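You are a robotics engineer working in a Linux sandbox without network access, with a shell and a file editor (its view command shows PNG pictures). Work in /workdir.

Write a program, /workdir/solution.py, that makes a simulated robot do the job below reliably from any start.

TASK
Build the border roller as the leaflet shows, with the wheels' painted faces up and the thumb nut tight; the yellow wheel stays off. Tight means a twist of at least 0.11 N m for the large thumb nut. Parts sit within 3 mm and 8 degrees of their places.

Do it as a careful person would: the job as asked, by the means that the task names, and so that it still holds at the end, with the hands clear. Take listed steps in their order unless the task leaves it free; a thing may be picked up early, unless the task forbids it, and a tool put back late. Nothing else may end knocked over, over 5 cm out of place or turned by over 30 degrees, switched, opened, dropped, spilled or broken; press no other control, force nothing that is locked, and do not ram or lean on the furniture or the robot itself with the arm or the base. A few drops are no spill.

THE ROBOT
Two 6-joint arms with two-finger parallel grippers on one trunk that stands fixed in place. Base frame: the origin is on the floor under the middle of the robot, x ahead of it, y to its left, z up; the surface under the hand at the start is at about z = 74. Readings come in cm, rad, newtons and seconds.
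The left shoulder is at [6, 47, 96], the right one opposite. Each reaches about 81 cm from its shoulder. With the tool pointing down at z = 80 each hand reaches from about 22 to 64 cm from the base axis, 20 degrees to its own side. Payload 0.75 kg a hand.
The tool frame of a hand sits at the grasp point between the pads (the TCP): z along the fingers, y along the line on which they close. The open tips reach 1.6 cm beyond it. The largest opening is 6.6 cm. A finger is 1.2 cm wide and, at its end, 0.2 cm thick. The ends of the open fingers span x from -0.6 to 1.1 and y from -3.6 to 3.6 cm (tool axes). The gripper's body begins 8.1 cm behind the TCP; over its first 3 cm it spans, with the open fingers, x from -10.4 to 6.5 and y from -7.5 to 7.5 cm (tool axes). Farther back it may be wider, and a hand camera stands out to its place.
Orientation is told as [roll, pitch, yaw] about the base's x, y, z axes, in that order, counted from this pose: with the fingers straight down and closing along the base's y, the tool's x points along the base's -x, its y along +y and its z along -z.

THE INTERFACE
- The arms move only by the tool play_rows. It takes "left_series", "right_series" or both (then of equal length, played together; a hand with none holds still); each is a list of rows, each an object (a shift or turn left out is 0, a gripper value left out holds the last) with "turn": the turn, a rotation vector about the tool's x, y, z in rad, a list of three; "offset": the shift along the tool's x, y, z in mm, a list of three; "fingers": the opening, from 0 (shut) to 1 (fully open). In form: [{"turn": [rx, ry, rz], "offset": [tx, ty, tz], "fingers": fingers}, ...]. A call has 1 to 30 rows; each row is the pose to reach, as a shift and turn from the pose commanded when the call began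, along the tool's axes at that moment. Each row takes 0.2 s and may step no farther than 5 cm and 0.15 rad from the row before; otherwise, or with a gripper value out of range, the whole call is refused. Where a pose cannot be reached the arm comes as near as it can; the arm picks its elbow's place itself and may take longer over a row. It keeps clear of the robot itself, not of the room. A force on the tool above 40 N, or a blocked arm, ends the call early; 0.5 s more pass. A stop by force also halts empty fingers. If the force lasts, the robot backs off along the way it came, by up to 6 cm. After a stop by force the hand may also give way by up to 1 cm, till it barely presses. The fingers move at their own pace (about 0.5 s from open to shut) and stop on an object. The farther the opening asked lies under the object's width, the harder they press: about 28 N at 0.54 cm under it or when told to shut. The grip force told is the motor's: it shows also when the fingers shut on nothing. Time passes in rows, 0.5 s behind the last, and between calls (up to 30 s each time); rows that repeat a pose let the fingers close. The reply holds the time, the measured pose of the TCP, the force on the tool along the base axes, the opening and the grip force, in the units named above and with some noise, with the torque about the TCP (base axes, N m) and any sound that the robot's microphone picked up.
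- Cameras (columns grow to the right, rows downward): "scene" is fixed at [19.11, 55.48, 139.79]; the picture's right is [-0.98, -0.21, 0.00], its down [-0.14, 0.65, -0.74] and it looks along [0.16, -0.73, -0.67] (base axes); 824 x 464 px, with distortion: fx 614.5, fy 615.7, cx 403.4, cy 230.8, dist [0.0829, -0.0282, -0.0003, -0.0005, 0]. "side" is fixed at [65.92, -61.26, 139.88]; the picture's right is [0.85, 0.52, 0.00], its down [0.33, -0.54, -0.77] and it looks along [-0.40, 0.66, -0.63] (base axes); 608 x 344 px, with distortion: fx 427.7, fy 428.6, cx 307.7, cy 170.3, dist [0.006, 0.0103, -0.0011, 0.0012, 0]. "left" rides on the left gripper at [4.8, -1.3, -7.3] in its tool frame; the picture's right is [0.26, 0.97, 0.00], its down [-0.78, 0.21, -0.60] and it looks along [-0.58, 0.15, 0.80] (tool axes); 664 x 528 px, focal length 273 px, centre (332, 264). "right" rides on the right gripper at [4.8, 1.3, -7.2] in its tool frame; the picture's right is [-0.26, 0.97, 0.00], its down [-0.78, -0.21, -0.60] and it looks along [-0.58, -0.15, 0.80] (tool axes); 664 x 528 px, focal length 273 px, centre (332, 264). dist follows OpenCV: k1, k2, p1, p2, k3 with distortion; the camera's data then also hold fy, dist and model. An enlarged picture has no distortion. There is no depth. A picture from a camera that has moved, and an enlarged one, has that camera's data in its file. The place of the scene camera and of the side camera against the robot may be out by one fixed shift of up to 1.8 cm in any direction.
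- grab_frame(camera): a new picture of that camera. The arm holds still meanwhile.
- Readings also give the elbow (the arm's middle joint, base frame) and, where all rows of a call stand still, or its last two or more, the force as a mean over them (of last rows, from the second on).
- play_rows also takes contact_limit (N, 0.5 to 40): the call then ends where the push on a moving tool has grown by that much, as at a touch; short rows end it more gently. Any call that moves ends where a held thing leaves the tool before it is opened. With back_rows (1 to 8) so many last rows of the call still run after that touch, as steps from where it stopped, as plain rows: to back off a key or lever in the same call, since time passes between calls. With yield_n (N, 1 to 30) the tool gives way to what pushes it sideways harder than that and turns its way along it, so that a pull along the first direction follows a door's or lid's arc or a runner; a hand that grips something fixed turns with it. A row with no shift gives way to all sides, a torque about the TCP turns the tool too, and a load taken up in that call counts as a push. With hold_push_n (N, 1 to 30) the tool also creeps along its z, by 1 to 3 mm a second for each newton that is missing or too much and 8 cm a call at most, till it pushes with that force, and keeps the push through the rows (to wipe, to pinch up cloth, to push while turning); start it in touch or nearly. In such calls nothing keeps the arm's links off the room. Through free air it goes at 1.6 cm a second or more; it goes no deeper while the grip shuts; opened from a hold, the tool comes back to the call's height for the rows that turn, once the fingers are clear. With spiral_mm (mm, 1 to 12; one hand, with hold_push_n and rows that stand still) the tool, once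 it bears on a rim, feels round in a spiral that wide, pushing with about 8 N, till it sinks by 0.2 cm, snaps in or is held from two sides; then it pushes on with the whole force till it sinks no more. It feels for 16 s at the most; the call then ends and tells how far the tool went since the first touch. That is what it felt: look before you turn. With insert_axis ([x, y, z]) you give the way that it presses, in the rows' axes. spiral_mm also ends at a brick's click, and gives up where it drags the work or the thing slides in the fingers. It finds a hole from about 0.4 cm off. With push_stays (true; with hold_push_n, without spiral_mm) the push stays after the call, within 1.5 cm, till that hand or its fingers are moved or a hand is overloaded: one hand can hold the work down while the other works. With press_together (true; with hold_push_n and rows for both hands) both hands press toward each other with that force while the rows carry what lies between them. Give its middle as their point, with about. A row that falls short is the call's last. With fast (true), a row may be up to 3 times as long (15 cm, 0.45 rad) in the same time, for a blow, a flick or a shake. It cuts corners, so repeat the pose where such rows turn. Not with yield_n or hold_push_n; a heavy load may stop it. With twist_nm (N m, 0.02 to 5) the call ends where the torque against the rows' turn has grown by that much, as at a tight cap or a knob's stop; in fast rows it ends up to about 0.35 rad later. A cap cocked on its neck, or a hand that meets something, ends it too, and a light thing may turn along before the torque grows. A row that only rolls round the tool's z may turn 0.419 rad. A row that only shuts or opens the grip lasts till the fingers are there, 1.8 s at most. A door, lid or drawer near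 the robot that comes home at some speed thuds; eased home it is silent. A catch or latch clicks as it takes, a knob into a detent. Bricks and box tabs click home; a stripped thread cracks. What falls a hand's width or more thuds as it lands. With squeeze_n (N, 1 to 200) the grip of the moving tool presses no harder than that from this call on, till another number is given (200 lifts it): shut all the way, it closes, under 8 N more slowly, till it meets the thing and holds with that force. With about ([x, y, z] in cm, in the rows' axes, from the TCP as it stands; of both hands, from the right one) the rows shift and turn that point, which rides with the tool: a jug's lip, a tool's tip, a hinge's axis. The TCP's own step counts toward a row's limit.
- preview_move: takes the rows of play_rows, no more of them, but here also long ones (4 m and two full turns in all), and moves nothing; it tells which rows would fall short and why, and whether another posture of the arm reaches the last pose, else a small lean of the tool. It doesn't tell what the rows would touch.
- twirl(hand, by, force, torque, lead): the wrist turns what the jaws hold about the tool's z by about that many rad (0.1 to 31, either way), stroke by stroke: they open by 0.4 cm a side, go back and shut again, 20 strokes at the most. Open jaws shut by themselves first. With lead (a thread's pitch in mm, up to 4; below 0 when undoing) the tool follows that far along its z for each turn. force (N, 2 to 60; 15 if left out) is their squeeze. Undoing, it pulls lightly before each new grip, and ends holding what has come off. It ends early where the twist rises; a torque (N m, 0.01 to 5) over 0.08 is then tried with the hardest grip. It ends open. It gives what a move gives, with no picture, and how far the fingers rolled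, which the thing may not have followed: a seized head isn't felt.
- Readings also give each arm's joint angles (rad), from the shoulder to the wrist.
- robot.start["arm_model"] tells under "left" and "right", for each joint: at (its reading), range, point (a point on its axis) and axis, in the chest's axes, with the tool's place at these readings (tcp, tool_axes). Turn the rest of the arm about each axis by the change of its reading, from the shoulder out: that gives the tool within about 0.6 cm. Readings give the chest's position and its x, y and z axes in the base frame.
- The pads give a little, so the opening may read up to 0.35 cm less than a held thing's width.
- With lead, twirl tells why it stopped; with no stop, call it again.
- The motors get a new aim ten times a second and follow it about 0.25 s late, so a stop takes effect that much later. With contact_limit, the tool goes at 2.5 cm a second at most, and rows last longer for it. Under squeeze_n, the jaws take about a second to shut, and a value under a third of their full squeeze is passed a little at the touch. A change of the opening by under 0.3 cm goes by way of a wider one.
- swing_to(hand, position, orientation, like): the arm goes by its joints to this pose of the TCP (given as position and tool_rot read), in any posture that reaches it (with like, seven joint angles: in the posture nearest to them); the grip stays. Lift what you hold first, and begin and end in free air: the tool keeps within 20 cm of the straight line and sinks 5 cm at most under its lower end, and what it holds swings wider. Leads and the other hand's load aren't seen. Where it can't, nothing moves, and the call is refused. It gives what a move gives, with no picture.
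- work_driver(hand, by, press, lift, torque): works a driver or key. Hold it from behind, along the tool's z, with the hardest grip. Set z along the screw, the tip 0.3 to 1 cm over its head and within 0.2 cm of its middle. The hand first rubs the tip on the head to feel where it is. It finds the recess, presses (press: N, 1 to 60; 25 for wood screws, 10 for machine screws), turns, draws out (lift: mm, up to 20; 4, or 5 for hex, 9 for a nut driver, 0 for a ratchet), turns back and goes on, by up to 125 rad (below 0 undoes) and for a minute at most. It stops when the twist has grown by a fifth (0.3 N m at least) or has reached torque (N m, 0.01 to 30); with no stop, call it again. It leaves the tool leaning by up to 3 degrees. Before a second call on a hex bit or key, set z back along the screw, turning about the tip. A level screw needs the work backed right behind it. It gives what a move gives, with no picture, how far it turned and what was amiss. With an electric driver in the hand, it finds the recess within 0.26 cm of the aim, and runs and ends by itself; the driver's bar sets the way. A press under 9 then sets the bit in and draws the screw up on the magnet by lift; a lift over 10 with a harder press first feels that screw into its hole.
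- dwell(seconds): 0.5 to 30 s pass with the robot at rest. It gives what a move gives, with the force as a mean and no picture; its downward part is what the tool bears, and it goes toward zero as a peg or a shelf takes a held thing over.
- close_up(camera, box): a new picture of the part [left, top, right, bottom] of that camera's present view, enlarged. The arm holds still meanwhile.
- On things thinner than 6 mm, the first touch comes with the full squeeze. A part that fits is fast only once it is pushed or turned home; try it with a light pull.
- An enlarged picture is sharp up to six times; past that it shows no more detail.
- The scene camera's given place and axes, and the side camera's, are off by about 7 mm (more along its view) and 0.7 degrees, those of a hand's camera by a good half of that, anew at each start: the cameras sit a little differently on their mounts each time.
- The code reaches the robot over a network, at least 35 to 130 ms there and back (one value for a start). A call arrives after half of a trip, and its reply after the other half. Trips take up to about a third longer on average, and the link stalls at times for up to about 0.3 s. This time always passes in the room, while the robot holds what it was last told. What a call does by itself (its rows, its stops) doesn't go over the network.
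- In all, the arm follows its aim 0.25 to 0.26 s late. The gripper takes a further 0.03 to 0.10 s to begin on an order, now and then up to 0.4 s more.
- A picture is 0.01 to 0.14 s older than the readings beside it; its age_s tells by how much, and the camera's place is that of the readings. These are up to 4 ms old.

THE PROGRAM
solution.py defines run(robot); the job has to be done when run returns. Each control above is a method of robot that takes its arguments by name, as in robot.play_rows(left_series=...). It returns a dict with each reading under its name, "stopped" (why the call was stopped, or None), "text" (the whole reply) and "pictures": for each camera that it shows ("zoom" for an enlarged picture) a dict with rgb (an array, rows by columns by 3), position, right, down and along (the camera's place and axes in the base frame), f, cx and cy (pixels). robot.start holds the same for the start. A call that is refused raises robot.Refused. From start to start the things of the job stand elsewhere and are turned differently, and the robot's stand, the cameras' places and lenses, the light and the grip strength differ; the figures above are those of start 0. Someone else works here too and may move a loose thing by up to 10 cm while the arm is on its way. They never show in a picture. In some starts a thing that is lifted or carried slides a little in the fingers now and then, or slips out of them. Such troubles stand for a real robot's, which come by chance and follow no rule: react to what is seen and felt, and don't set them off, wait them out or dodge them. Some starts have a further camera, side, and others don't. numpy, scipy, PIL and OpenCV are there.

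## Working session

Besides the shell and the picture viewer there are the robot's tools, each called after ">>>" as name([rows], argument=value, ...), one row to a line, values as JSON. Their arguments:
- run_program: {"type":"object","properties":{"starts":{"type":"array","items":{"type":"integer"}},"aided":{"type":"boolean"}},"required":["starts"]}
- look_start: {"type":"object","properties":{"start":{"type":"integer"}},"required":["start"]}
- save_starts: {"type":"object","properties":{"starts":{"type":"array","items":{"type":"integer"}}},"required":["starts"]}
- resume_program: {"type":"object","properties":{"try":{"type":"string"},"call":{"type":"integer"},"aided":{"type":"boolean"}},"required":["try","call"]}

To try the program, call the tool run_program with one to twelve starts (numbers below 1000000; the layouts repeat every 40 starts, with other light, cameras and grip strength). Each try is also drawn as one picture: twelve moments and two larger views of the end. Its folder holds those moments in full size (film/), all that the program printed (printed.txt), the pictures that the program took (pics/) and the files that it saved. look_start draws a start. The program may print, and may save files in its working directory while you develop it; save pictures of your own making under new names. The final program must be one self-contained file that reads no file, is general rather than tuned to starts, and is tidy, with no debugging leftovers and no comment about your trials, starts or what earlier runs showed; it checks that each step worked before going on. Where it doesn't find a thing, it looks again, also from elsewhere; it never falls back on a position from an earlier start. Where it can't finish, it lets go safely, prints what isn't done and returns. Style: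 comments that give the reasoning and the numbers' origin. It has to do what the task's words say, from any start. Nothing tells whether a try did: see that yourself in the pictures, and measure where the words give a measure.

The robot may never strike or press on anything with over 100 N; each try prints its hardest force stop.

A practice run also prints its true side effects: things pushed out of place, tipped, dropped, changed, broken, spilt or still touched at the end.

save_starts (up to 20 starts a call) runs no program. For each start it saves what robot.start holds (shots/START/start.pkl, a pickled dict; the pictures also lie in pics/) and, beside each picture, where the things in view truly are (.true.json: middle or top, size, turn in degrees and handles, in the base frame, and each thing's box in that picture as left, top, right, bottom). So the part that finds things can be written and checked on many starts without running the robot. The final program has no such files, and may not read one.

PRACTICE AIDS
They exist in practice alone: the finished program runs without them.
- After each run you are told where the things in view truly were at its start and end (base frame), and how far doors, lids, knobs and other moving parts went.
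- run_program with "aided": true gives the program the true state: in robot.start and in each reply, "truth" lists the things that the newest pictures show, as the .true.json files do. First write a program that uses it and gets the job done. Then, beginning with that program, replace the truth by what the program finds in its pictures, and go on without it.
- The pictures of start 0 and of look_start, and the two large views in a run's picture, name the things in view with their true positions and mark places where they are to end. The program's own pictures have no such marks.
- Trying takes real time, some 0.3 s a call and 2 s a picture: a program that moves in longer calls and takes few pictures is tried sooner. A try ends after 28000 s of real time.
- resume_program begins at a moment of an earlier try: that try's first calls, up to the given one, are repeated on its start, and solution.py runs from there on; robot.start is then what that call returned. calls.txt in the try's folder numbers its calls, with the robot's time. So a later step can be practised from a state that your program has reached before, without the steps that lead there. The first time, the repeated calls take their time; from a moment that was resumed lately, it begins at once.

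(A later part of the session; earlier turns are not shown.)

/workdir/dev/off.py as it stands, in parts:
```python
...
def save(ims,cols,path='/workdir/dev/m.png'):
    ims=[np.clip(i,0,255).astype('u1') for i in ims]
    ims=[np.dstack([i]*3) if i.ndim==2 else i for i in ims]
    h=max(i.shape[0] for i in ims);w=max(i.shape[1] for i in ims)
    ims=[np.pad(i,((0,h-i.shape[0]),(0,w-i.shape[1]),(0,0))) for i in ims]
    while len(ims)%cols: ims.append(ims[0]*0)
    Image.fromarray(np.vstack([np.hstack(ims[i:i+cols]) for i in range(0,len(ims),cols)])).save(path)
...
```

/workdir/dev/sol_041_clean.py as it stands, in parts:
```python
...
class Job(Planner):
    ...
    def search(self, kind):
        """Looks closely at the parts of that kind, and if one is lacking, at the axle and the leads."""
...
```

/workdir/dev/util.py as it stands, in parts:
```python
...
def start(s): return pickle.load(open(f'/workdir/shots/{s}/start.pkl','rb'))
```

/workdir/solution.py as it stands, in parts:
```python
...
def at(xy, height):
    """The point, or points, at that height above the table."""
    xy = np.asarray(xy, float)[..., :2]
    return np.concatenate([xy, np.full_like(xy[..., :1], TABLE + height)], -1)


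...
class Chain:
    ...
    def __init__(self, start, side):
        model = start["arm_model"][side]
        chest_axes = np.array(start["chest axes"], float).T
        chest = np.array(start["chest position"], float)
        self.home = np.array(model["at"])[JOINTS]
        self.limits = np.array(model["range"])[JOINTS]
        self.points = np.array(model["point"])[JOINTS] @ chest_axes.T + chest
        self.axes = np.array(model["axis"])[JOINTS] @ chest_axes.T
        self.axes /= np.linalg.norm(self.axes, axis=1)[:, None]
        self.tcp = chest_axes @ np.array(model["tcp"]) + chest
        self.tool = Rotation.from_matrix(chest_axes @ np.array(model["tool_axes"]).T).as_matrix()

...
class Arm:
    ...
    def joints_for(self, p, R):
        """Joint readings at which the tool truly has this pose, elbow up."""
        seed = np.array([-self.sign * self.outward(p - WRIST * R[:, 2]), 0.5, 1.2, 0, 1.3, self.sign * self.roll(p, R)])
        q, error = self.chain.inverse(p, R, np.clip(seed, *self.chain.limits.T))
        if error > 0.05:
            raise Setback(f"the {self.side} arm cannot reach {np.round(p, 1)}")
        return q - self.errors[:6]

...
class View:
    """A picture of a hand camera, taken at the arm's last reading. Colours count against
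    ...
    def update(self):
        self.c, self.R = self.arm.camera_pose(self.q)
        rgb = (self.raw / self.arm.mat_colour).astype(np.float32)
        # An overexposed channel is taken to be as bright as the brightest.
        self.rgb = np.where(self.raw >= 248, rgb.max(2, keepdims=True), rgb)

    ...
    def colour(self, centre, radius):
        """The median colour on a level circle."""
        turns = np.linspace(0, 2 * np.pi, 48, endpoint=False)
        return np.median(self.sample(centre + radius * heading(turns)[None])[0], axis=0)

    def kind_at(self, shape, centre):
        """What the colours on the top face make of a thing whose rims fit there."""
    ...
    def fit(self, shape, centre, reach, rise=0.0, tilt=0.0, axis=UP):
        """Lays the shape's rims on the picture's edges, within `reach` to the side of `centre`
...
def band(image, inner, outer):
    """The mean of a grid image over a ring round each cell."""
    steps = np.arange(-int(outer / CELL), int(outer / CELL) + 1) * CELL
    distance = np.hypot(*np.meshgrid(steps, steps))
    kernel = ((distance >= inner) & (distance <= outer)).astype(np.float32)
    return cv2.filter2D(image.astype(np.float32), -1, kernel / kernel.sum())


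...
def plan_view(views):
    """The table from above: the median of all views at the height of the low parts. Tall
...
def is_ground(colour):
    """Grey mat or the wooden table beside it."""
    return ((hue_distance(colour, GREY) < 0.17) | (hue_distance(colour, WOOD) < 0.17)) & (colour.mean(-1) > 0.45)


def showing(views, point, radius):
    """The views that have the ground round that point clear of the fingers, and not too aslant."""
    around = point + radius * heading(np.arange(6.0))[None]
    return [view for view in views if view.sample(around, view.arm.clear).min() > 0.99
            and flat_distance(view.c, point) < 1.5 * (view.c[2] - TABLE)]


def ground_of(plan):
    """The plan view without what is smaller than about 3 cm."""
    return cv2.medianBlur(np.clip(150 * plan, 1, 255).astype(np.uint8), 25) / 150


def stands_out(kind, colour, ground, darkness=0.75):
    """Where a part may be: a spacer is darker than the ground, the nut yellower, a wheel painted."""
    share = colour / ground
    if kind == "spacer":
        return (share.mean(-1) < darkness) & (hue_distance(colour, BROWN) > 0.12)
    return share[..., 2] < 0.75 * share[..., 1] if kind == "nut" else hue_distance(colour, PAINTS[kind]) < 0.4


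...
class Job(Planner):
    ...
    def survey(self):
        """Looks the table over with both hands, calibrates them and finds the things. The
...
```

>>> run_program(starts=[232,273,275,276,278,280,281,283,290,293,294,296])

```text
start 232: the program ran to its end; ended at 630 s after 433 calls; force stops 0; side effects: none; picture: runs/041_start232/film.png
truly, at the start (base frame, cm): roller handle middle [34.6, 5.4, 79.1], turned -119.0 degrees; black spacer middle [44.0, 13.2, 74.4], turned 105.0 degrees; blue wave wheel middle [22.0, 15.6, 74.8], turned 3.0 degrees; black spacer middle [27.4, -17.5, 74.4], turned -29.0 degrees; green tree wheel middle [29.1, -9.2, 74.8], turned 116.0 degrees; black spacer middle [50.3, 8.7, 74.4], turned 70.0 degrees; red hill wheel middle [39.6, 22.3, 74.8], turned -149.0 degrees; large thumb nut middle [23.8, 8.6, 74.7], turned 61.0 degrees; red globe segment middle [30.6, -25.3, 79.9], turned -90.0 degrees; blue globe segment middle [22.4, -25.3, 79.9], turned -90.0 degrees; green globe segment middle [38.8, -25.3, 79.9], turned -90.0 degrees; yellow road wheel middle [45.7, -2.0, 74.8], turned -129.0 degrees; drying board middle [34.7, -25.0, 74.9], turned -90.0 degrees; purple globe segment middle [47.0, -25.3, 79.9], turned -90.0 degrees; globe pillar middle [38.2, -35.5, 84.0], turned -180.0 degrees; leaflet middle [65.4, 0.8, 87.3], turned -92.0 degrees
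truly, at the end (base frame, cm): roller handle middle [32.7, -3.6, 79.1], turned -29.0 degrees; black spacer middle [25.7, 0.3, 76.2], turned 155.0 degrees; blue wave wheel middle [25.7, 0.3, 77.4], turned 53.0 degrees; black spacer middle [25.7, 0.3, 81.0], turned -89.0 degrees; green tree wheel middle [25.7, 0.3, 79.8], turned -156.0 degrees; black spacer middle [25.7, 0.3, 78.6], turned -22.0 degrees; red hill wheel middle [25.7, 0.3, 82.2], turned -150.0 degrees; large thumb nut middle [25.7, 0.3, 83.8], turned 32.0 degrees; red globe segment middle [30.6, -25.3, 79.9], turned -90.0 degrees; blue globe segment middle [22.4, -25.3, 79.9], turned -90.0 degrees; green globe segment middle [38.8, -25.3, 79.9], turned -90.0 degrees; globe pillar middle [38.2, -35.5, 84.0], turned -180.0 degrees; south cap middle [24.7, -38.0, 79.3], turned -90.0 degrees; drying board middle [34.7, -25.0, 74.9], turned -90.0 degrees; purple globe segment middle [47.0, -25.3, 79.9], turned -90.0 degrees; weighted globe foot middle [34.7, -50.0, 75.7], turned -90.0 degrees
The roller is built and its nut is tight.

start 273: the program ran to its end; ended at 1061 s after 549 calls; force stops 0; side effects: none; picture: runs/041_start273/film.png
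truly, at the start (base frame, cm): roller handle middle [42.7, 0.7, 79.1], turned -91.0 degrees; black spacer middle [51.3, -17.1, 74.4], turned 41.0 degrees; blue wave wheel middle [56.6, 19.9, 74.8], turned -91.0 degrees; black spacer middle [62.6, -8.4, 74.4], turned 41.0 degrees; green tree wheel middle [43.0, -20.5, 74.8], turned 169.0 degrees; black spacer middle [37.4, -8.8, 74.4], turned -107.0 degrees; red hill wheel middle [46.4, 18.2, 74.8], turned -17.0 degrees; large thumb nut middle [34.7, -2.6, 74.7], turned -99.0 degrees; blue globe segment middle [32.4, -30.3, 79.9], turned -90.0 degrees; red globe segment middle [40.6, -30.3, 79.9], turned -90.0 degrees; green globe segment middle [48.8, -30.3, 79.9], turned -90.0 degrees; drying board middle [44.7, -30.0, 74.9], turned -90.0 degrees; yellow road wheel middle [55.7, -7.0, 74.8], turned -129.0 degrees; purple globe segment middle [57.0, -30.3, 79.9], turned -90.0 degrees; south cap middle [34.7, -43.0, 79.3], turned -90.0 degrees; globe pillar middle [48.2, -40.5, 84.0], turned 180.0 degrees
truly, at the end (base frame, cm): roller handle middle [29.5, -6.5, 79.1], turned -89.0 degrees; black spacer middle [29.3, 1.4, 76.2], turned 28.0 degrees; blue wave wheel middle [29.3, 1.5, 77.4], turned -88.0 degrees; black spacer middle [62.6, -8.4, 74.4], turned 41.0 degrees; green tree wheel middle [29.3, 1.5, 79.8], turned 49.0 degrees; black spacer middle [29.3, 1.5, 78.6], turned 143.0 degrees; red hill wheel middle [46.4, 18.2, 74.8], turned -17.0 degrees; large thumb nut middle [34.7, -2.6, 74.7], turned -99.0 degrees; blue globe segment middle [32.4, -30.3, 79.9], turned -90.0 degrees; red globe segment middle [40.6, -30.3, 79.9], turned -90.0 degrees; south cap middle [34.7, -43.0, 79.3], turned -90.0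 degrees; green globe segment middle [48.8, -30.3, 79.9], turned -90.0 degrees; drying board middle [44.7, -30.0, 74.9], turned -90.0 degrees; globe pillar middle [48.2, -40.5, 84.0], turned 180.0 degrees; purple globe segment middle [57.0, -30.3, 79.9], turned -90.0 degrees; model hut middle [48.8, 47.8, 75.3], turned 180.0 degrees
Looking again: the part does not sit well in the fingers.
Looking again: the fingers did not close on the part.
Giving up: the spacer part is not to be seen.
Not done: putting on the spacer part, putting on the red part, putting on the nut part, tightening the nut.

start 275: the program ran to its end; ended at 782 s after 486 calls; force stops 0; side effects: none; picture: runs/041_start275/film.png
truly, at the start (base frame, cm): roller handle middle [58.8, 3.8, 79.1], turned 80.0 degrees; black spacer middle [37.0, -23.9, 74.4], turned -72.0 degrees; blue wave wheel middle [33.0, 3.6, 74.8], turned -156.0 degrees; black spacer middle [36.4, -13.9, 74.4], turned 64.0 degrees; green tree wheel middle [52.6, -28.1, 74.8], turned 166.0 degrees; black spacer middle [42.5, -26.2, 74.4], turned 64.0 degrees; red hill wheel middle [50.0, 1.4, 74.8], turned 146.0 degrees; large thumb nut middle [37.9, -30.8, 74.7], turned -105.0 degrees; blue globe segment middle [32.4, -40.3, 79.9], turned -90.0 degrees; red globe segment middle [40.6, -40.3, 79.9], turned -90.0 degrees; model hut middle [48.8, 37.8, 75.3], turned 180.0 degrees; green globe segment middle [48.8, -40.3, 79.9], turned -90.0 degrees; yellow road wheel middle [55.7, -17.0, 74.8], turned -129.0 degrees; drying board middle [44.7, -40.0, 74.9], turned -90.0 degrees; lighthouse tower middle [50.8, 43.4, 76.2], turned -175.0 degrees
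truly, at the end (base frame, cm): roller handle middle [43.4, -8.0, 79.1], turned 127.0 degrees; black spacer middle [48.1, -14.4, 81.0], turned 151.0 degrees; blue wave wheel middle [48.2, -14.4, 77.4], turned 104.0 degrees; black spacer middle [48.2, -14.3, 78.6], turned -160.0 degrees; green tree wheel middle [48.2, -14.3, 79.8], turned 120.0 degrees; black spacer middle [48.2, -14.3, 76.2], turned 41.0 degrees; red hill wheel middle [48.2, -14.4, 82.2], turned 29.0 degrees; large thumb nut middle [48.2, -14.3, 83.8], turned 113.0 degrees; blue globe segment middle [32.4, -40.3, 79.9], turned -90.0 degrees; red globe segment middle [40.6, -40.3, 79.9], turned -90.0 degrees; green globe segment middle [48.8, -40.3, 79.9], turned -90.0 degrees; drying board middle [44.7, -40.0, 74.9], turned -90.0 degrees; south cap middle [34.7, -53.0, 79.3], turned -90.0 degrees; long sand layer middle [44.0, 47.4, 74.5], turned -90.0 degrees; globe pillar middle [48.2, -50.5, 84.0], turned 180.0 degrees; purple globe segment middle [57.0, -40.3, 79.9], turned -90.0 degrees
Looking again: the spacer part is not where or as it was.
The roller is built and its nut is tight.

start 276: the program ran to its end; ended at 798 s after 489 calls; force stops 0; side effects: none; picture: runs/041_start276/film.png
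truly, at the start (base frame, cm): roller handle middle [31.1, -1.1, 79.1], turned -126.0 degrees; black spacer middle [19.7, -10.0, 74.4], turned -159.0 degrees; blue wave wheel middle [46.3, 2.3, 74.8], turned -11.0 degrees; black spacer middle [18.8, 15.1, 74.4], turned -141.0 degrees; green tree wheel middle [43.6, -16.5, 74.8], turned 20.0 degrees; black spacer middle [36.6, -18.2, 74.4], turned -44.0 degrees; red hill wheel middle [48.6, 15.8, 74.8], turned 159.0 degrees; large thumb nut middle [20.5, -21.5, 74.7], turned -48.0 degrees; red globe segment middle [30.6, -30.3, 79.9], turned -90.0 degrees; green globe segment middle [38.8, -30.3, 79.9], turned -90.0 degrees; blue globe segment middle [22.4, -30.3, 79.9], turned -90.0 degrees; yellow road wheel middle [45.7, -7.0, 74.8], turned -129.0 degrees; drying board middle [34.7, -30.0, 74.9], turned -90.0 degrees; purple globe segment middle [47.0, -30.3, 79.9], turned -90.0 degrees; globe pillar middle [38.2, -40.5, 84.0], turned 180.0 degrees; south cap middle [24.7, -43.0, 79.3], turned -90.0 degrees
truly, at the end (base frame, cm): roller handle middle [27.8, -5.7, 79.1], turned -81.0 degrees; black spacer middle [26.5, 2.2, 78.6], turned -174.0 degrees; blue wave wheel middle [26.5, 2.2, 77.4], turned -103.0 degrees; black spacer middle [26.5, 2.2, 81.0], turned -68.0 degrees; green tree wheel middle [26.5, 2.2, 79.8], turned -10.0 degrees; black spacer middle [26.5, 2.2, 76.2], turned -120.0 degrees; red hill wheel middle [26.5, 2.2, 82.2], turned -97.0 degrees; large thumb nut middle [26.5, 2.2, 83.8], turned 159.0 degrees; red globe segment middle [30.6, -30.3, 79.9], turned -90.0 degrees; blue globe segment middle [22.4, -30.3, 79.9], turned -90.0 degrees; green globe segment middle [38.8, -30.3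, 79.9], turned -90.0 degrees; globe pillar middle [38.2, -40.5, 84.0], turned 180.0 degrees; drying board middle [34.7, -30.0, 74.9], turned -90.0 degrees; south cap middle [24.7, -43.0, 79.3], turned -90.0 degrees; purple globe segment middle [47.0, -30.3, 79.9], turned -90.0 degrees; model hut middle [38.8, 47.8, 75.3], turned 180.0 degrees
Looking again: the spacer part is not where or as it was.
The roller is built and its nut is tight.

start 278: the program ran to its end; ended at 731 s after 466 calls; force stops 0; side effects: none; picture: runs/041_start278/film.png
truly, at the start (base frame, cm): roller handle middle [41.2, 10.0, 79.1], turned -90.0 degrees; black spacer middle [33.7, -13.3, 74.4], turned 64.0 degrees; blue wave wheel middle [37.3, -5.2, 74.8], turned 124.0 degrees; black spacer middle [29.2, -18.5, 74.4], turned 64.0 degrees; green tree wheel middle [41.2, -20.0, 74.8], turned 125.0 degrees; black spacer middle [47.0, 7.3, 74.4], turned -162.0 degrees; red hill wheel middle [32.6, 15.6, 74.8], turned 162.0 degrees; large thumb nut middle [29.3, 3.9, 74.7], turned 65.0 degrees; blue globe segment middle [27.4, -30.3, 79.9], turned -90.0 degrees; red globe segment middle [35.6, -30.3, 79.9], turned -90.0 degrees; green globe segment middle [43.8, -30.3, 79.9], turned -90.0 degrees; yellow road wheel middle [50.7, -7.0, 74.8], turned -129.0 degrees; drying board middle [39.7, -30.0, 74.9], turned -90.0 degrees; purple globe segment middle [52.0, -30.3, 79.9], turned -90.0 degrees
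truly, at the end (base frame, cm): roller handle middle [25.6, -5.2, 79.1], turned -76.0 degrees; black spacer middle [23.6, 2.5, 76.2], turned 26.0 degrees; blue wave wheel middle [23.6, 2.5, 77.4], turned -116.0 degrees; black spacer middle [23.6, 2.5, 81.0], turned -36.0 degrees; green tree wheel middle [23.6, 2.5, 79.8], turned 36.0 degrees; black spacer middle [23.6, 2.5, 78.6], turned 97.0 degrees; red hill wheel middle [23.6, 2.5, 82.2], turned 177.0 degrees; large thumb nut middle [23.6, 2.5, 83.8], turned 144.0 degrees; blue globe segment middle [27.4, -30.3, 79.9], turned -90.0 degrees; red globe segment middle [35.6, -30.3, 79.9], turned -90.0 degrees; green globe segment middle [43.8, -30.3, 79.9], turned -90.0 degrees; south cap middle [29.7, -43.0, 79.3], turned -90.0 degrees; drying board middle [39.7, -30.0, 74.9], turned -90.0 degrees; globe pillar middle [43.2, -40.5, 84.0], turned 180.0 degrees; purple globe segment middle [52.0, -30.3, 79.9], turned -90.0 degrees; model hut middle [43.8, 47.8, 75.3], turned 180.0 degrees
Looking again: the spacer part is not where or as it was.
The roller is built and its nut is tight.

start 280: the program ran to its end; ended at 964 s after 581 calls; force stops 0; side effects: none; picture: runs/041_start280/film.png
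truly, at the start (base frame, cm): roller handle middle [30.0, -5.8, 79.1], turned -156.0 degrees; black spacer middle [45.2, -4.9, 74.4], turned -81.0 degrees; blue wave wheel middle [46.7, 6.9, 74.8], turned -94.0 degrees; black spacer middle [39.8, -27.9, 74.4], turned 20.0 degrees; green tree wheel middle [30.0, -19.4, 74.8], turned 174.0 degrees; black spacer middle [27.6, -25.6, 74.4], turned 26.0 degrees; red hill wheel middle [35.7, 10.4, 74.8], turned -150.0 degrees; large thumb nut middle [20.5, 6.7, 74.7], turned 47.0 degrees; yellow road wheel middle [45.7, -12.0, 74.8], turned -129.0 degrees; red globe segment middle [30.6, -35.3, 79.9], turned -90.0 degrees; green globe segment middle [38.8, -35.3, 79.9], turned -90.0 degrees; blue globe segment middle [22.4, -35.3, 79.9], turned -90.0 degrees; purple globe segment middle [47.0, -35.3, 79.9], turned -90.0 degrees; drying board middle [34.7, -35.0, 74.9], turned -90.0 degrees; leaflet middle [66.4, -2.6, 87.3], turned -91.0 degrees; globe pillar middle [38.2, -45.5, 84.0], turned 180.0 degrees
truly, at the end (base frame, cm): roller handle middle [31.4, -9.6, 79.1], turned -43.0 degrees; black spacer middle [25.6, -4.2, 78.6], turned -8.0 degrees; blue wave wheel middle [25.6, -4.1, 77.4], turned 113.0 degrees; black spacer middle [25.5, -4.2, 81.0], turned 19.0 degrees; green tree wheel middle [25.6, -4.2, 79.8], turned 172.0 degrees; black spacer middle [25.6, -4.1, 76.2], turned 13.0 degrees; red hill wheel middle [25.5, -4.2, 82.2], turned -93.0 degrees; large thumb nut middle [25.5, -4.2, 83.8], turned -144.0 degrees; blue globe segment middle [22.4, -35.3, 79.9], turned -90.0 degrees; red globe segment middle [30.6, -35.3, 79.9], turned -90.0 degrees; green globe segment middle [38.8, -35.3, 79.9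], turned -90.0 degrees; drying board middle [34.7, -35.0, 74.9], turned -90.0 degrees; globe pillar middle [38.2, -45.5, 84.0], turned 180.0 degrees; purple globe segment middle [47.0, -35.3, 79.9], turned -90.0 degrees; south cap middle [24.7, -48.0, 79.3], turned -90.0 degrees; long sand layer middle [34.0, 52.4, 74.5], turned -90.0 degrees
Looking again: the right arm did not arrive (stopped in row 19 (right hand): the held thing left the tool; the commanded pose is now the measured one).
Looking again: the spacer part is not where or as it was.
Looking again: the left arm did not arrive (stopped in row 8 (left hand): the held thing left the tool; the commanded pose is now the measured one).
The roller is built and its nut is tight.

start 281: the program ran to its end; ended at 734 s after 501 calls; force stops 0; side effects: none; picture: runs/041_start281/film.png
truly, at the start (base frame, cm): roller handle middle [29.1, -2.5, 79.1], turned -168.0 degrees; black spacer middle [36.4, 22.5, 74.4], turned -176.0 degrees; blue wave wheel middle [26.6, 11.6, 74.8], turned -114.0 degrees; black spacer middle [41.6, 22.5, 74.4], turned -121.0 degrees; green tree wheel middle [43.0, -19.4, 74.8], turned 126.0 degrees; black spacer middle [45.1, 0.9, 74.4], turned 92.0 degrees; red hill wheel middle [43.3, 12.2, 74.8], turned -27.0 degrees; large thumb nut middle [19.6, -10.5, 74.7], turned -16.0 degrees; red globe segment middle [30.6, -30.3, 79.9], turned -90.0 degrees; green globe segment middle [38.8, -30.3, 79.9], turned -90.0 degrees; blue globe segment middle [22.4, -30.3, 79.9], turned -90.0 degrees; yellow road wheel middle [45.7, -7.0, 74.8], turned -129.0 degrees; drying board middle [34.7, -30.0, 74.9], turned -90.0 degrees; purple globe segment middle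 [47.0, -30.3, 79.9], turned -90.0 degrees; globe pillar middle [38.2, -40.5, 84.0], turned 180.0 degrees; south cap middle [24.7, -43.0, 79.3], turned -90.0 degrees
truly, at the end (base frame, cm): roller handle middle [28.9, -6.8, 79.1], turned -77.0 degrees; black spacer middle [27.0, 1.0, 78.6], turned 170.0 degrees; blue wave wheel middle [27.0, 1.0, 77.4], turned 111.0 degrees; green tree wheel middle [27.0, 1.0, 79.8], turned 36.0 degrees; black spacer middle [27.0, 1.0, 81.0], turned 96.0 degrees; red hill wheel middle [27.0, 1.0, 82.2], turned -43.0 degrees; large thumb nut middle [27.1, 1.0, 83.8], turned 158.0 degrees; red globe segment middle [30.6, -30.3, 79.9], turned -90.0 degrees; blue globe segment middle [22.4, -30.3, 79.9], turned -90.0 degrees; green globe segment middle [38.8, -30.3, 79.9], turned -90.0 degrees; globe pillar middle [38.2, -40.5, 84.0], turned 180.0 degrees; drying board middle [34.7, -30.0, 74.9], turned -90.0 degrees; south cap middle [24.7, -43.0, 79.3], turned -90.0 degrees; purple globe segment middle [47.0, -30.3, 79.9], turned -90.0 degrees; model hut middle [38.8, 47.8, 75.3], turned 180.0 degrees; weighted globe foot middle [34.7, -55.0, 75.7], turned -90.0 degrees
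Looking again: the fingers slipped off the nut.
The roller is built and its nut is tight.

start 283: the program ran to its end; ended at 614 s after 417 calls; force stops 0; side effects: none; picture: runs/041_start283/film.png
truly, at the start (base frame, cm): roller handle middle [43.5, 19.3, 79.1], turned -175.0 degrees; black spacer middle [27.2, -18.1, 74.4], turned 67.0 degrees; blue wave wheel middle [47.7, 31.4, 74.8], turned 147.0 degrees; black spacer middle [49.4, 12.4, 74.4], turned 4.0 degrees; green tree wheel middle [26.3, -3.1, 74.8], turned -132.0 degrees; black spacer middle [24.3, -13.9, 74.4], turned -179.0 degrees; red hill wheel middle [27.0, 16.9, 74.8], turned 138.0 degrees; large thumb nut middle [48.4, 5.2, 74.7], turned -89.0 degrees; yellow road wheel middle [45.7, -2.0, 74.8], turned -129.0 degrees; model hut middle [38.8, 52.8, 75.3], turned 180.0 degrees; lighthouse tower middle [40.8, 58.4, 76.2], turned -175.0 degrees; red globe segment middle [30.6, -25.3, 79.9], turned -90.0 degrees; blue globe segment middle [22.4, -25.3, 79.9], turned -90.0 degrees; green globe segment middle [38.8, -25.3, 79.9], turned -90.0 degrees; model fir middle [46.8, 60.4, 75.9], turned 180.0 degrees; long sand layer middle [34.0, 62.4, 74.5], turned -90.0 degrees
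truly, at the end (base frame, cm): roller handle middle [33.6, 7.7, 79.1], turned 80.0 degrees; black spacer middle [32.2, -0.1, 81.0], turned -54.0 degrees; blue wave wheel middle [32.2, -0.1, 77.4], turned 178.0 degrees; black spacer middle [32.2, -0.2, 76.2], turned 110.0 degrees; green tree wheel middle [32.2, -0.2, 79.8], turned -150.0 degrees; black spacer middle [32.2, -0.2, 78.6], turned 150.0 degrees; red hill wheel middle [32.2, -0.2, 82.2], turned 151.0 degrees; large thumb nut middle [32.2, -0.2, 83.8], turned -30.0 degrees; red globe segment middle [30.6, -25.3, 79.9], turned -90.0 degrees; blue globe segment middle [22.4, -25.3, 79.9], turned -90.0 degrees; green globe segment middle [38.8, -25.3, 79.9], turned -90.0 degrees; globe pillar middle [38.2, -35.5, 84.0], turned 180.0 degrees; south cap middle [24.7, -38.0, 79.3], turned -90.0 degrees; drying board middle [34.7, -25.0, 74.9], turned -90.0 degrees; purple globe segment middle [47.0, -25.3, 79.9], turned -90.0 degrees; weighted globe foot middle [34.7, -50.0, 75.7], turned -90.0 degrees
The roller is built and its nut is tight.

start 290: the program ran to its end; ended at 614 s after 432 calls; force stops 0; side effects: none; picture: runs/041_start290/film.png
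truly, at the start (base frame, cm): roller handle middle [39.9, -12.7, 79.1], turned -160.0 degrees; black spacer middle [29.3, 5.9, 74.4], turned -145.0 degrees; blue wave wheel middle [49.2, 3.7, 74.8], turned -12.0 degrees; black spacer middle [44.7, -20.8, 74.4], turned -180.0 degrees; green tree wheel middle [49.4, -27.3, 74.8], turned -85.0 degrees; black spacer middle [54.4, -7.8, 74.4], turned 14.0 degrees; red hill wheel middle [38.9, 9.2, 74.8], turned -48.0 degrees; large thumb nut middle [39.1, -28.5, 74.7], turned 9.0 degrees; blue globe segment middle [32.4, -40.3, 79.9], turned -90.0 degrees; red globe segment middle [40.6, -40.3, 79.9], turned -90.0 degrees; green globe segment middle [48.8, -40.3, 79.9], turned -90.0 degrees; drying board middle [44.7, -40.0, 74.9], turned -90.0 degrees; purple globe segment middle [57.0, -40.3, 79.9], turned -90.0 degrees; yellow road wheel middle [55.7, -17.0, 74.8], turned -129.0 degrees; globe pillar middle [48.2, -50.5, 84.0], turned 180.0 degrees; south cap middle [34.7, -53.0, 79.3], turned -90.0 degrees
truly, at the end (base frame, cm): roller handle middle [30.8, -10.0, 79.1], turned -87.0 degrees; black spacer middle [30.3, -2.0, 78.6], turned -55.0 degrees; blue wave wheel middle [30.3, -2.1, 77.4], turned 48.0 degrees; black spacer middle [30.3, -2.1, 76.2], turned -172.0 degrees; green tree wheel middle [30.3, -2.1, 79.8], turned -47.0 degrees; black spacer middle [30.3, -2.1, 81.0], turned 7.0 degrees; red hill wheel middle [30.3, -2.1, 82.2], turned 11.0 degrees; large thumb nut middle [30.3, -2.1, 83.8], turned -36.0 degrees; blue globe segment middle [32.4, -40.3, 79.9], turned -90.0 degrees; red globe segment middle [40.6, -40.3, 79.9], turned -90.0 degrees; green globe segment middle [48.8, -40.3,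 79.9], turned -90.0 degrees; drying board middle [44.7, -40.0, 74.9], turned -90.0 degrees; south cap middle [34.7, -53.0, 79.3], turned -90.0 degrees; model hut middle [48.8, 37.8, 75.3], turned 180.0 degrees; long sand layer middle [44.0, 47.4, 74.5], turned -90.0 degrees; lighthouse tower middle [50.8, 43.4, 76.2], turned -175.0 degrees
The roller is built and its nut is tight.

start 293: the program ran to its end; ended at 622 s after 433 calls; force stops 0; side effects: none; picture: runs/041_start293/film.png
truly, at the start (base frame, cm): roller handle middle [34.0, 2.8, 79.1], turned -10.0 degrees; black spacer middle [45.6, 12.8, 74.4], turned 86.0 degrees; blue wave wheel middle [55.6, 20.0, 74.8], turned 88.0 degrees; black spacer middle [33.7, 15.3, 74.4], turned -63.0 degrees; green tree wheel middle [28.5, -9.5, 74.8], turned -134.0 degrees; black spacer middle [34.8, -20.9, 74.4], turned 2.0 degrees; red hill wheel middle [48.8, 2.5, 74.8], turned 107.0 degrees; large thumb nut middle [29.3, 21.2, 74.7], turned -20.0 degrees; blue globe segment middle [27.4, -30.3, 79.9], turned -90.0 degrees; red globe segment middle [35.6, -30.3, 79.9], turned -90.0 degrees; green globe segment middle [43.8, -30.3, 79.9], turned -90.0 degrees; yellow road wheel middle [50.7, -7.0, 74.8], turned -129.0 degrees; drying board middle [39.7, -30.0, 74.9], turned -90.0 degrees; purple globe segment middle [52.0, -30.3, 79.9], turned -90.0 degrees; globe pillar middle [43.2, -40.5, 84.0], turned 180.0 degrees
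truly, at the end (base frame, cm): roller handle middle [32.0, -3.2, 79.1], turned -44.0 degrees; black spacer middle [26.2, 2.3, 78.6], turned 71.0 degrees; blue wave wheel middle [26.2, 2.3, 77.4], turned -19.0 degrees; black spacer middle [26.2, 2.4, 76.2], turned -42.0 degrees; green tree wheel middle [26.2, 2.4, 79.8], turned -60.0 degrees; black spacer middle [26.2, 2.4, 81.0], turned -105.0 degrees; red hill wheel middle [26.2, 2.3, 82.2], turned 91.0 degrees; large thumb nut middle [26.2, 2.3, 83.8], turned -51.0 degrees; blue globe segment middle [27.4, -30.3, 79.9], turned -90.0 degrees; red globe segment middle [35.6, -30.3, 79.9], turned -90.0 degrees; green globe segment middle [43.8, -30.3, 79.9], turned -90.0 degrees; south cap middle [29.7, -43.0, 79.3], turned -90.0 degrees; drying board middle [39.7, -30.0, 74.9], turned -90.0 degrees; globe pillar middle [43.2, -40.5, 84.0], turned 180.0 degrees; purple globe segment middle [52.0, -30.3, 79.9], turned -90.0 degrees; model hut middle [43.8, 47.8, 75.3], turned 180.0 degrees
The roller is built and its nut is tight.

start 294: the program ran to its end; ended at 643 s after 440 calls; force stops 0; side effects: none; picture: runs/041_start294/film.png
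truly, at the start (base frame, cm): roller handle middle [46.4, -3.5, 79.1], turned -168.0 degrees; black spacer middle [36.0, 9.0, 74.4], turned 43.0 degrees; blue wave wheel middle [59.1, 12.7, 74.8], turned 153.0 degrees; black spacer middle [48.8, 5.4, 74.4], turned 37.0 degrees; green tree wheel middle [34.4, -16.0, 74.8], turned 23.0 degrees; black spacer middle [45.0, -18.2, 74.4], turned -53.0 degrees; red hill wheel middle [32.0, 16.9, 74.8], turned 124.0 degrees; large thumb nut middle [43.9, 7.0, 74.7], turned 112.0 degrees; blue globe segment middle [32.4, -35.3, 79.9], turned -90.0 degrees; red globe segment middle [40.6, -35.3, 79.9], turned -90.0 degrees; yellow road wheel middle [55.7, -12.0, 74.8], turned -129.0 degrees; green globe segment middle [48.8, -35.3, 79.9], turned -90.0 degrees; drying board middle [44.7, -35.0, 74.9], turned -90.0 degrees; purple globe segment middle [57.0, -35.3, 79.9], turned -90.0 degrees; globe pillar middle [48.2, -45.5, 84.0], turned 180.0 degrees; south cap middle [34.7, -48.0, 79.3], turned -90.0 degrees
truly, at the end (base frame, cm): roller handle middle [29.4, -8.4, 79.1], turned -91.0 degrees; black spacer middle [29.5, -0.5, 78.6], turned -15.0 degrees; blue wave wheel middle [29.5, -0.5, 77.4], turned -175.0 degrees; black spacer middle [29.5, -0.5, 81.0], turned 82.0 degrees; green tree wheel middle [29.5, -0.4, 79.8], turned -4.0 degrees; black spacer middle [29.5, -0.5, 76.2], turned -80.0 degrees; red hill wheel middle [29.5, -0.5, 82.2], turned 168.0 degrees; large thumb nut middle [29.5, -0.5, 83.8], turned -144.0 degrees; blue globe segment middle [32.4, -35.3, 79.9], turned -90.0 degrees; red globe segment middle [40.6, -35.3, 79.9], turned -90.0 degrees; green globe segment middle [48.8, -35.3, 79.9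], turned -90.0 degrees; south cap middle [34.7, -48.0, 79.3], turned -90.0 degrees; drying board middle [44.7, -35.0, 74.9], turned -90.0 degrees; globe pillar middle [48.2, -45.5, 84.0], turned 180.0 degrees; model hut middle [48.8, 42.8, 75.3], turned 180.0 degrees; purple globe segment middle [57.0, -35.3, 79.9], turned -90.0 degrees
The roller is built and its nut is tight.

start 296: the program ran to its end; ended at 620 s after 418 calls; force stops 0; side effects: none; picture: runs/041_start296/film.png
truly, at the start (base frame, cm): roller handle middle [41.7, -5.8, 79.1], turned -152.0 degrees; black spacer middle [30.7, -21.8, 74.4], turned 19.0 degrees; blue wave wheel middle [56.7, 10.4, 74.8], turned 162.0 degrees; black spacer middle [32.2, 6.5, 74.4], turned 170.0 degrees; green tree wheel middle [45.4, -19.6, 74.8], turned -17.0 degrees; black spacer middle [33.9, -17.2, 74.4], turned -156.0 degrees; red hill wheel middle [40.3, 8.3, 74.8], turned 98.0 degrees; large thumb nut middle [33.2, -27.0, 74.7], turned -144.0 degrees; red globe segment middle [40.6, -35.3, 79.9], turned -90.0 degrees; blue globe segment middle [32.4, -35.3, 79.9], turned -90.0 degrees; green globe segment middle [48.8, -35.3, 79.9], turned -90.0 degrees; drying board middle [44.7, -35.0, 74.9], turned -90.0 degrees; purple globe segment middle [57.0, -35.3, 79.9], turned -90.0 degrees; yellow road wheel middle [55.7, -12.0, 74.8], turned -129.0 degrees; globe pillar middle [48.2, -45.5, 84.0], turned 180.0 degrees; south cap middle [34.7, -48.0, 79.3], turned -90.0 degrees
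truly, at the end (base frame, cm): roller handle middle [30.0, -7.2, 79.1], turned -94.0 degrees; black spacer middle [30.6, 0.8, 76.2], turned -59.0 degrees; blue wave wheel middle [30.6, 0.8, 77.4], turned -170.0 degrees; black spacer middle [30.6, 0.8, 81.0], turned -101.0 degrees; green tree wheel middle [30.6, 0.8, 79.8], turned -46.0 degrees; black spacer middle [30.6, 0.8, 78.6], turned -174.0 degrees; red hill wheel middle [30.6, 0.8, 82.2], turned 67.0 degrees; large thumb nut middle [30.6, 0.8, 83.8], turned 96.0 degrees; blue globe segment middle [32.4, -35.3, 79.9], turned -90.0 degrees; red globe segment middle [40.6, -35.3, 79.9], turned -90.0 degrees; green globe segment middle [48.8, -35.3, 79.9], turned -90.0 degrees; south cap middle [34.7, -48.0, 79.3], turned -90.0 degrees; drying board middle [44.7, -35.0, 74.9], turned -90.0 degrees; globe pillar middle [48.2, -45.5, 84.0], turned 180.0 degrees; model hut middle [48.8, 42.8, 75.3], turned 180.0 degrees; purple globe segment middle [57.0, -35.3, 79.9], turned -90.0 degrees
The roller is built and its nut is tight.
```

View /workdir/runs/041_start273/film.png

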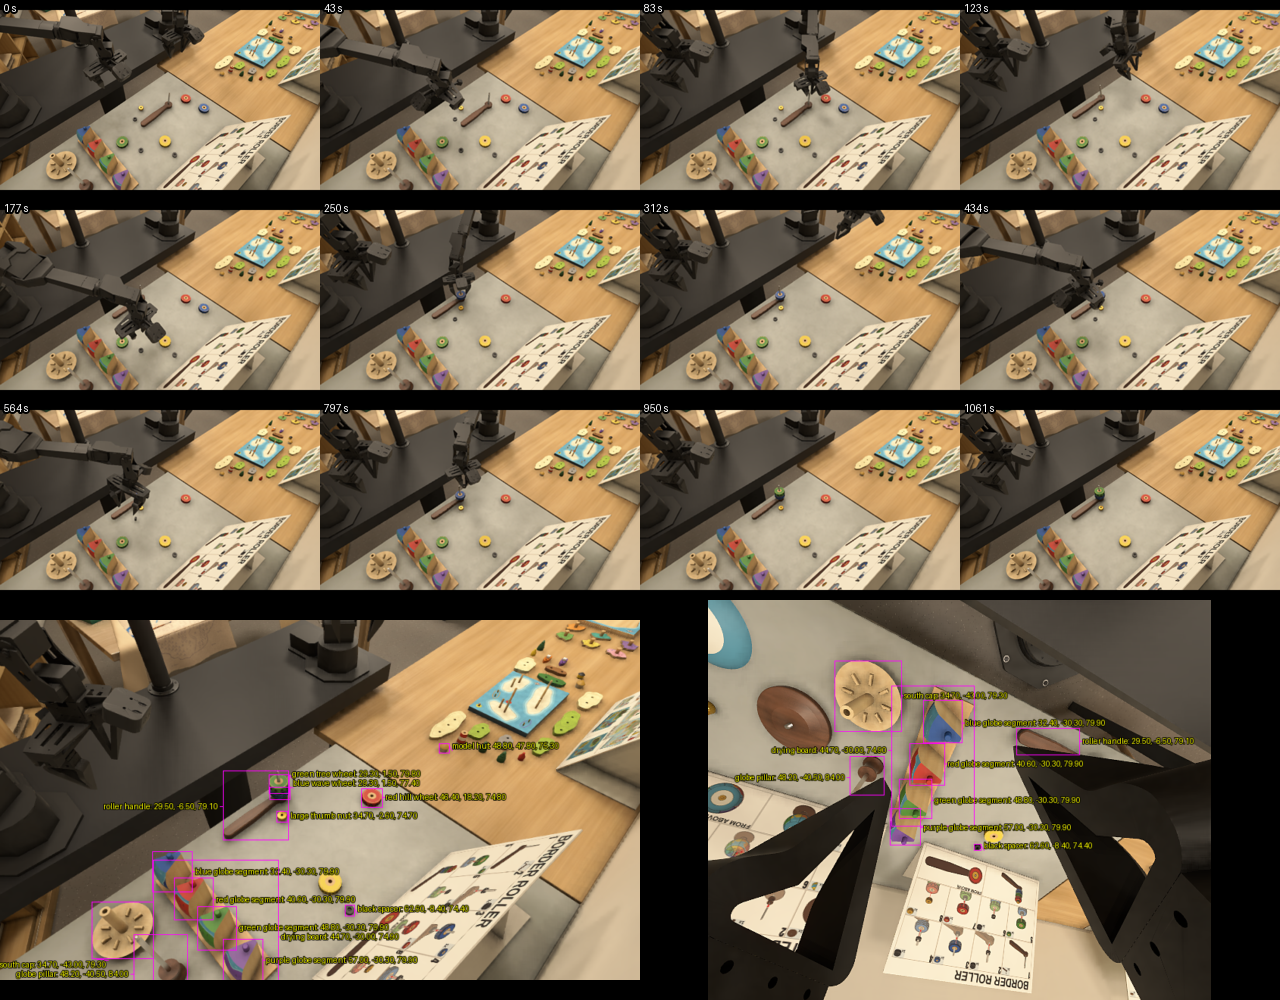

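```bash
cd /workdir; cat > dev/zs.py <<'E'
import glob,re,sys
from PIL import Image, ImageDraw
d,lo,hi=sys.argv[1],int(sys.argv[2]),int(sys.argv[3]); S=int(sys.argv[4]) if len(sys.argv)>4 else 170
num=lambda p:int(re.search(r'/(\d+)_[a-z]+\.png',p).group(1))
ps=[p for p in sorted(glob.glob(f'runs/{d}/pics/*_zoom.png'),key=num) if lo<=num(p)<=hi]
cols=1400//S
s=Image.new('RGB',(cols*S,((len(ps)+cols-1)//cols)*S))
for i,p in enumerate(ps):
    im=Image.open(p).convert('RGB').resize((S,S)); ImageDraw.Draw(im).text((3,3),str(num(p)),fill=(255,255,0)); s.paste(im,((i%cols)*S,(i//cols)*S))
s.save('dev/two.png'); print(len(ps))
E
python3 dev/zs.py 041_start273 0 2000 140
```

```text
54
```

View /workdir/dev/two.png

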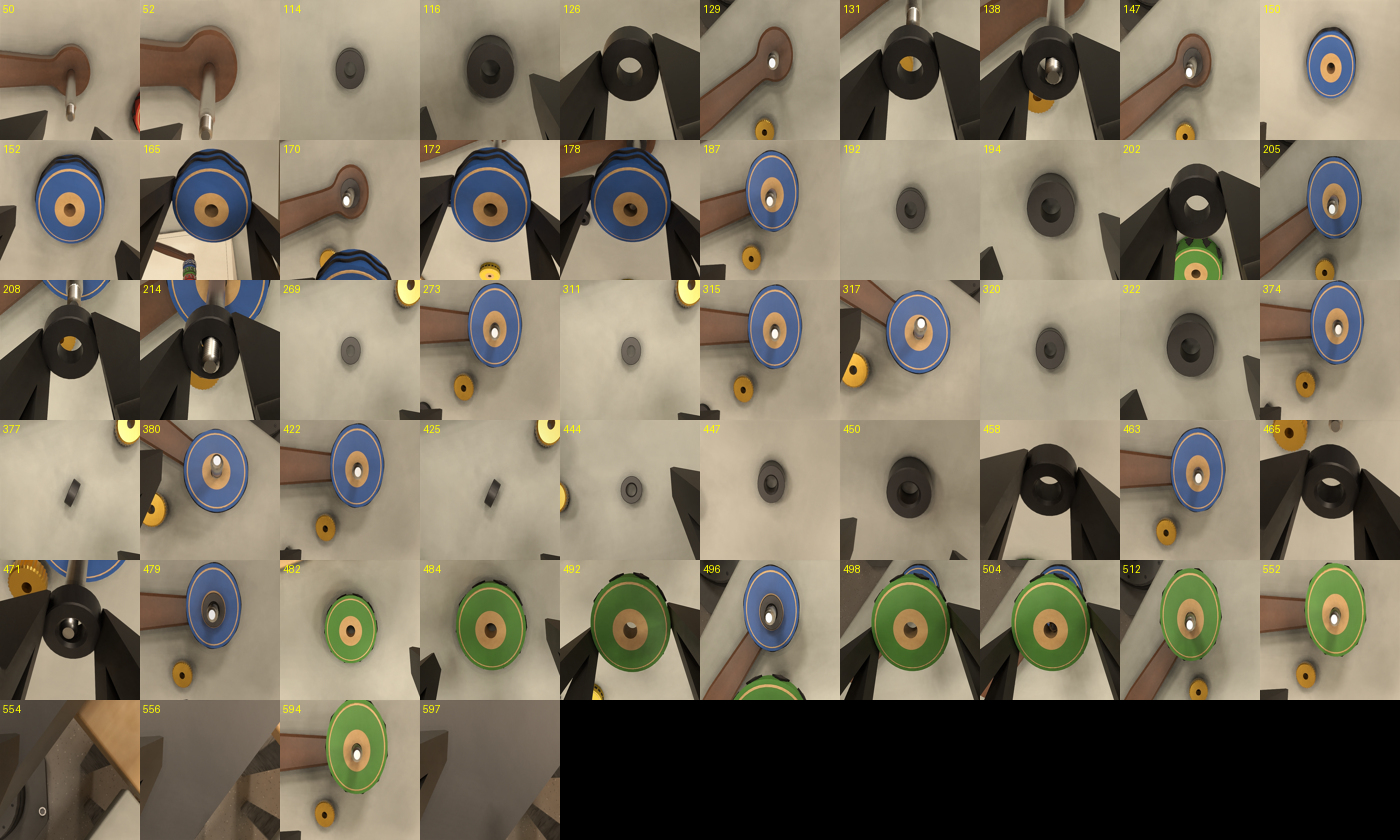

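>>> save_starts(starts=[273])

```text
shots/273: start.pkl, pics/000_scene.true.json, pics/000_right.true.json, pics/000_left.true.json, pics/000_side.true.json
```

```bash
cd /workdir; cat > dev/replay.py <<'E'
"""Rebuilds the surveys of a clean run from its saved pictures."""
import sys,json,glob,re,pickle,importlib.util
import numpy as np
from PIL import Image
def load(path='/workdir/solution.py'):
    spec=importlib.util.spec_from_file_location('sol',path); S=importlib.util.module_from_spec(spec); sys.modules['sol']=S; spec.loader.exec_module(S); return S
num=lambda p:int(re.search(r'/(\d+)_[a-z]+\.png',p).group(1))
class Robot:
    def __init__(s,n):
        s.start=pickle.load(open(f'/workdir/shots/{n}/start.pkl','rb'))
def view_of(S,arm,p):
    j=json.load(open(p[:-4]+'.json')); j['rgb']=np.array(Image.open(p).convert('RGB'))
    cR=S.Rotation.from_matrix(np.array([j['right'],j['down'],j['along']]).T).as_matrix()
    R=cR@arm.mount_R.T; t=np.array(j['position'])-R@arm.mount_p
    keep=arm.errors; arm.errors=np.zeros(12); arm.q=arm.joints_for(t,R); arm.errors=keep
    return S.View(j,arm)
def surveys(d):
    ps=[p for p in sorted(glob.glob(f'/workdir/runs/{d}/pics/*.png'),key=num) if num(p)>0]
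    out=[];cur=[]
    for p in ps:
        if p.endswith('zoom.png'): cur=[]
        else:
            cur.append(p)
            if len(cur)==16: out.append(cur); cur=[]
    return out
def replay(S,d,n,count=99,hook=None):
    job=S.Job(Robot(n))
    for k,ps in enumerate(surveys(d)[:count]):
        it=iter(ps); views=[]
        def look(arm):
            v=view_of(S,arm,next(it)); views.append(v); return v
        for arm in job.arms: arm.look=(lambda a=arm: look(a))
        job.go_over=lambda *a,**k:None
        if hook: hook(job,k)
        job.survey()
        for v,p in zip(views,ps): v.raw=np.array(Image.open(p).convert('RGB')); v.update(); v.name=p
        yield job,views
E
cat > dev/t43.py <<'E'
import sys; sys.path.insert(0,'dev')
from replay import *
S=load()
for job,views in replay(S,'041_start273',273,2):
    print([(t.kind,np.round(t.p[:2],1).tolist()) for t in job.parts], job.room.leaflet, [np.round(l[:2],1).tolist() for l in job.leads])
    plan=S.plan_view(views); pt=np.array([62.6,-8.4,74])
    spot=S.stands_out('spacer',plan,S.ground_of(plan)); sc=S.band(spot,0,1)-S.band(spot,1.8,2.4)
    near=np.linalg.norm(S.GRID-pt,axis=-1)<2; print('score',sc[near].max())
    for v in S.showing(views,pt,1.5):
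        c,_,m=v.fit(S.SPACER,S.at(pt,.8),1.2); print('  ',v.name[-14:],np.round(v.c,0),np.round(c,1),round(m,2),v.kind_at(S.SPACER,c),S.is_ground(v.colour(S.at(c,.7),2.0)))
    Image.fromarray(np.clip(plan*150,0,255).astype(np.uint8)[::-1,::-1]).resize((840,600)).save('dev/two.png')
E
python3 dev/t43.py
```

```text
[('blue', [57.1, 20.0]), ('green', [43.2, -20.5]), ('red', [46.8, 18.4]), ('yellow', [56.1, -7.0]), ('spacer', [63.0, -8.3]), ('spacer', [51.6, -17.1]), ('spacer', [37.7, -8.7]), ('nut', [35.0, -2.4])] 67.02210970138934 [[62.4, -8.2], [51.2, -16.8], [37.6, -8.6], [35.0, -2.4], [55.2, 18.2], [12.0, 37.2], [71.8, -5.2], [17.6, -27.2], [35.4, -38.0], [47.4, -39.8], [61.0, -32.0], [45.6, 16.0], [43.0, -17.8], [71.8, 5.2], [54.2, -31.8]]
score 0.9753082
   s/015_left.png [ 30.   4. 101.] [63.  -8.3 74.8] 0.78 spacer True
   s/023_left.png [ 46.   8. 102.] [63.  -8.3 74.8] 0.76 spacer True
   /029_right.png [ 30. -19. 114.] [63.1 -8.3 74.8] 0.72 spacer True
   /034_right.png [ 44.  -8. 103.] [63.  -8.4 74.8] 0.81 spacer True
   /036_right.png [ 30.  -4. 101.] [63.1 -8.4 74.8] 0.82 spacer True
   /041_right.png [ 46. -17. 102.] [63.  -8.3 74.8] 0.78 spacer True
[('blue', [57.1, 20.0]), ('green', [43.1, -20.4]), ('red', [46.8, 18.4]), ('yellow', [56.0, -6.9]), ('spacer', [37.6, -8.7]), ('spacer', [51.5, -17.1]), ('spacer', [62.9, -8.3]), ('nut', [35.0, -2.4])] 67.02210970138934 [[62.2, -8.2], [51.2, -16.8], [37.6, -8.6], [35.2, -2.8], [55.2, 18.0], [47.4, -39.2], [35.4, -38.0], [71.8, -6.4], [71.8, 4.8], [42.4, -17.8], [65.0, -31.2], [46.0, 15.8]]
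score 0.9753082
   s/074_left.png [ 28.  22. 116.] [62.9 -8.3 74.8] 0.71 spacer True
   s/082_left.png [ 28.   6. 103.] [62.8 -8.4 74.8] 0.8 spacer True
   s/089_left.png [ 44.  13. 104.] [62.9 -8.3 74.8] 0.78 spacer True
   /102_right.png [ 28.  -5. 103.] [62.9 -8.4 74.8] 0.82 spacer True
   /104_right.png [ 21. -25. 104.] [62.9 -8.4 74.8] 0.79 spacer True
   /106_right.png [ 43. -19. 104.] [63.  -8.4 74.8] 0.76 spacer True
   /109_right.png [ 43. -13. 103.] [62.9 -8.3 74.8] 0.81 spacer True
```

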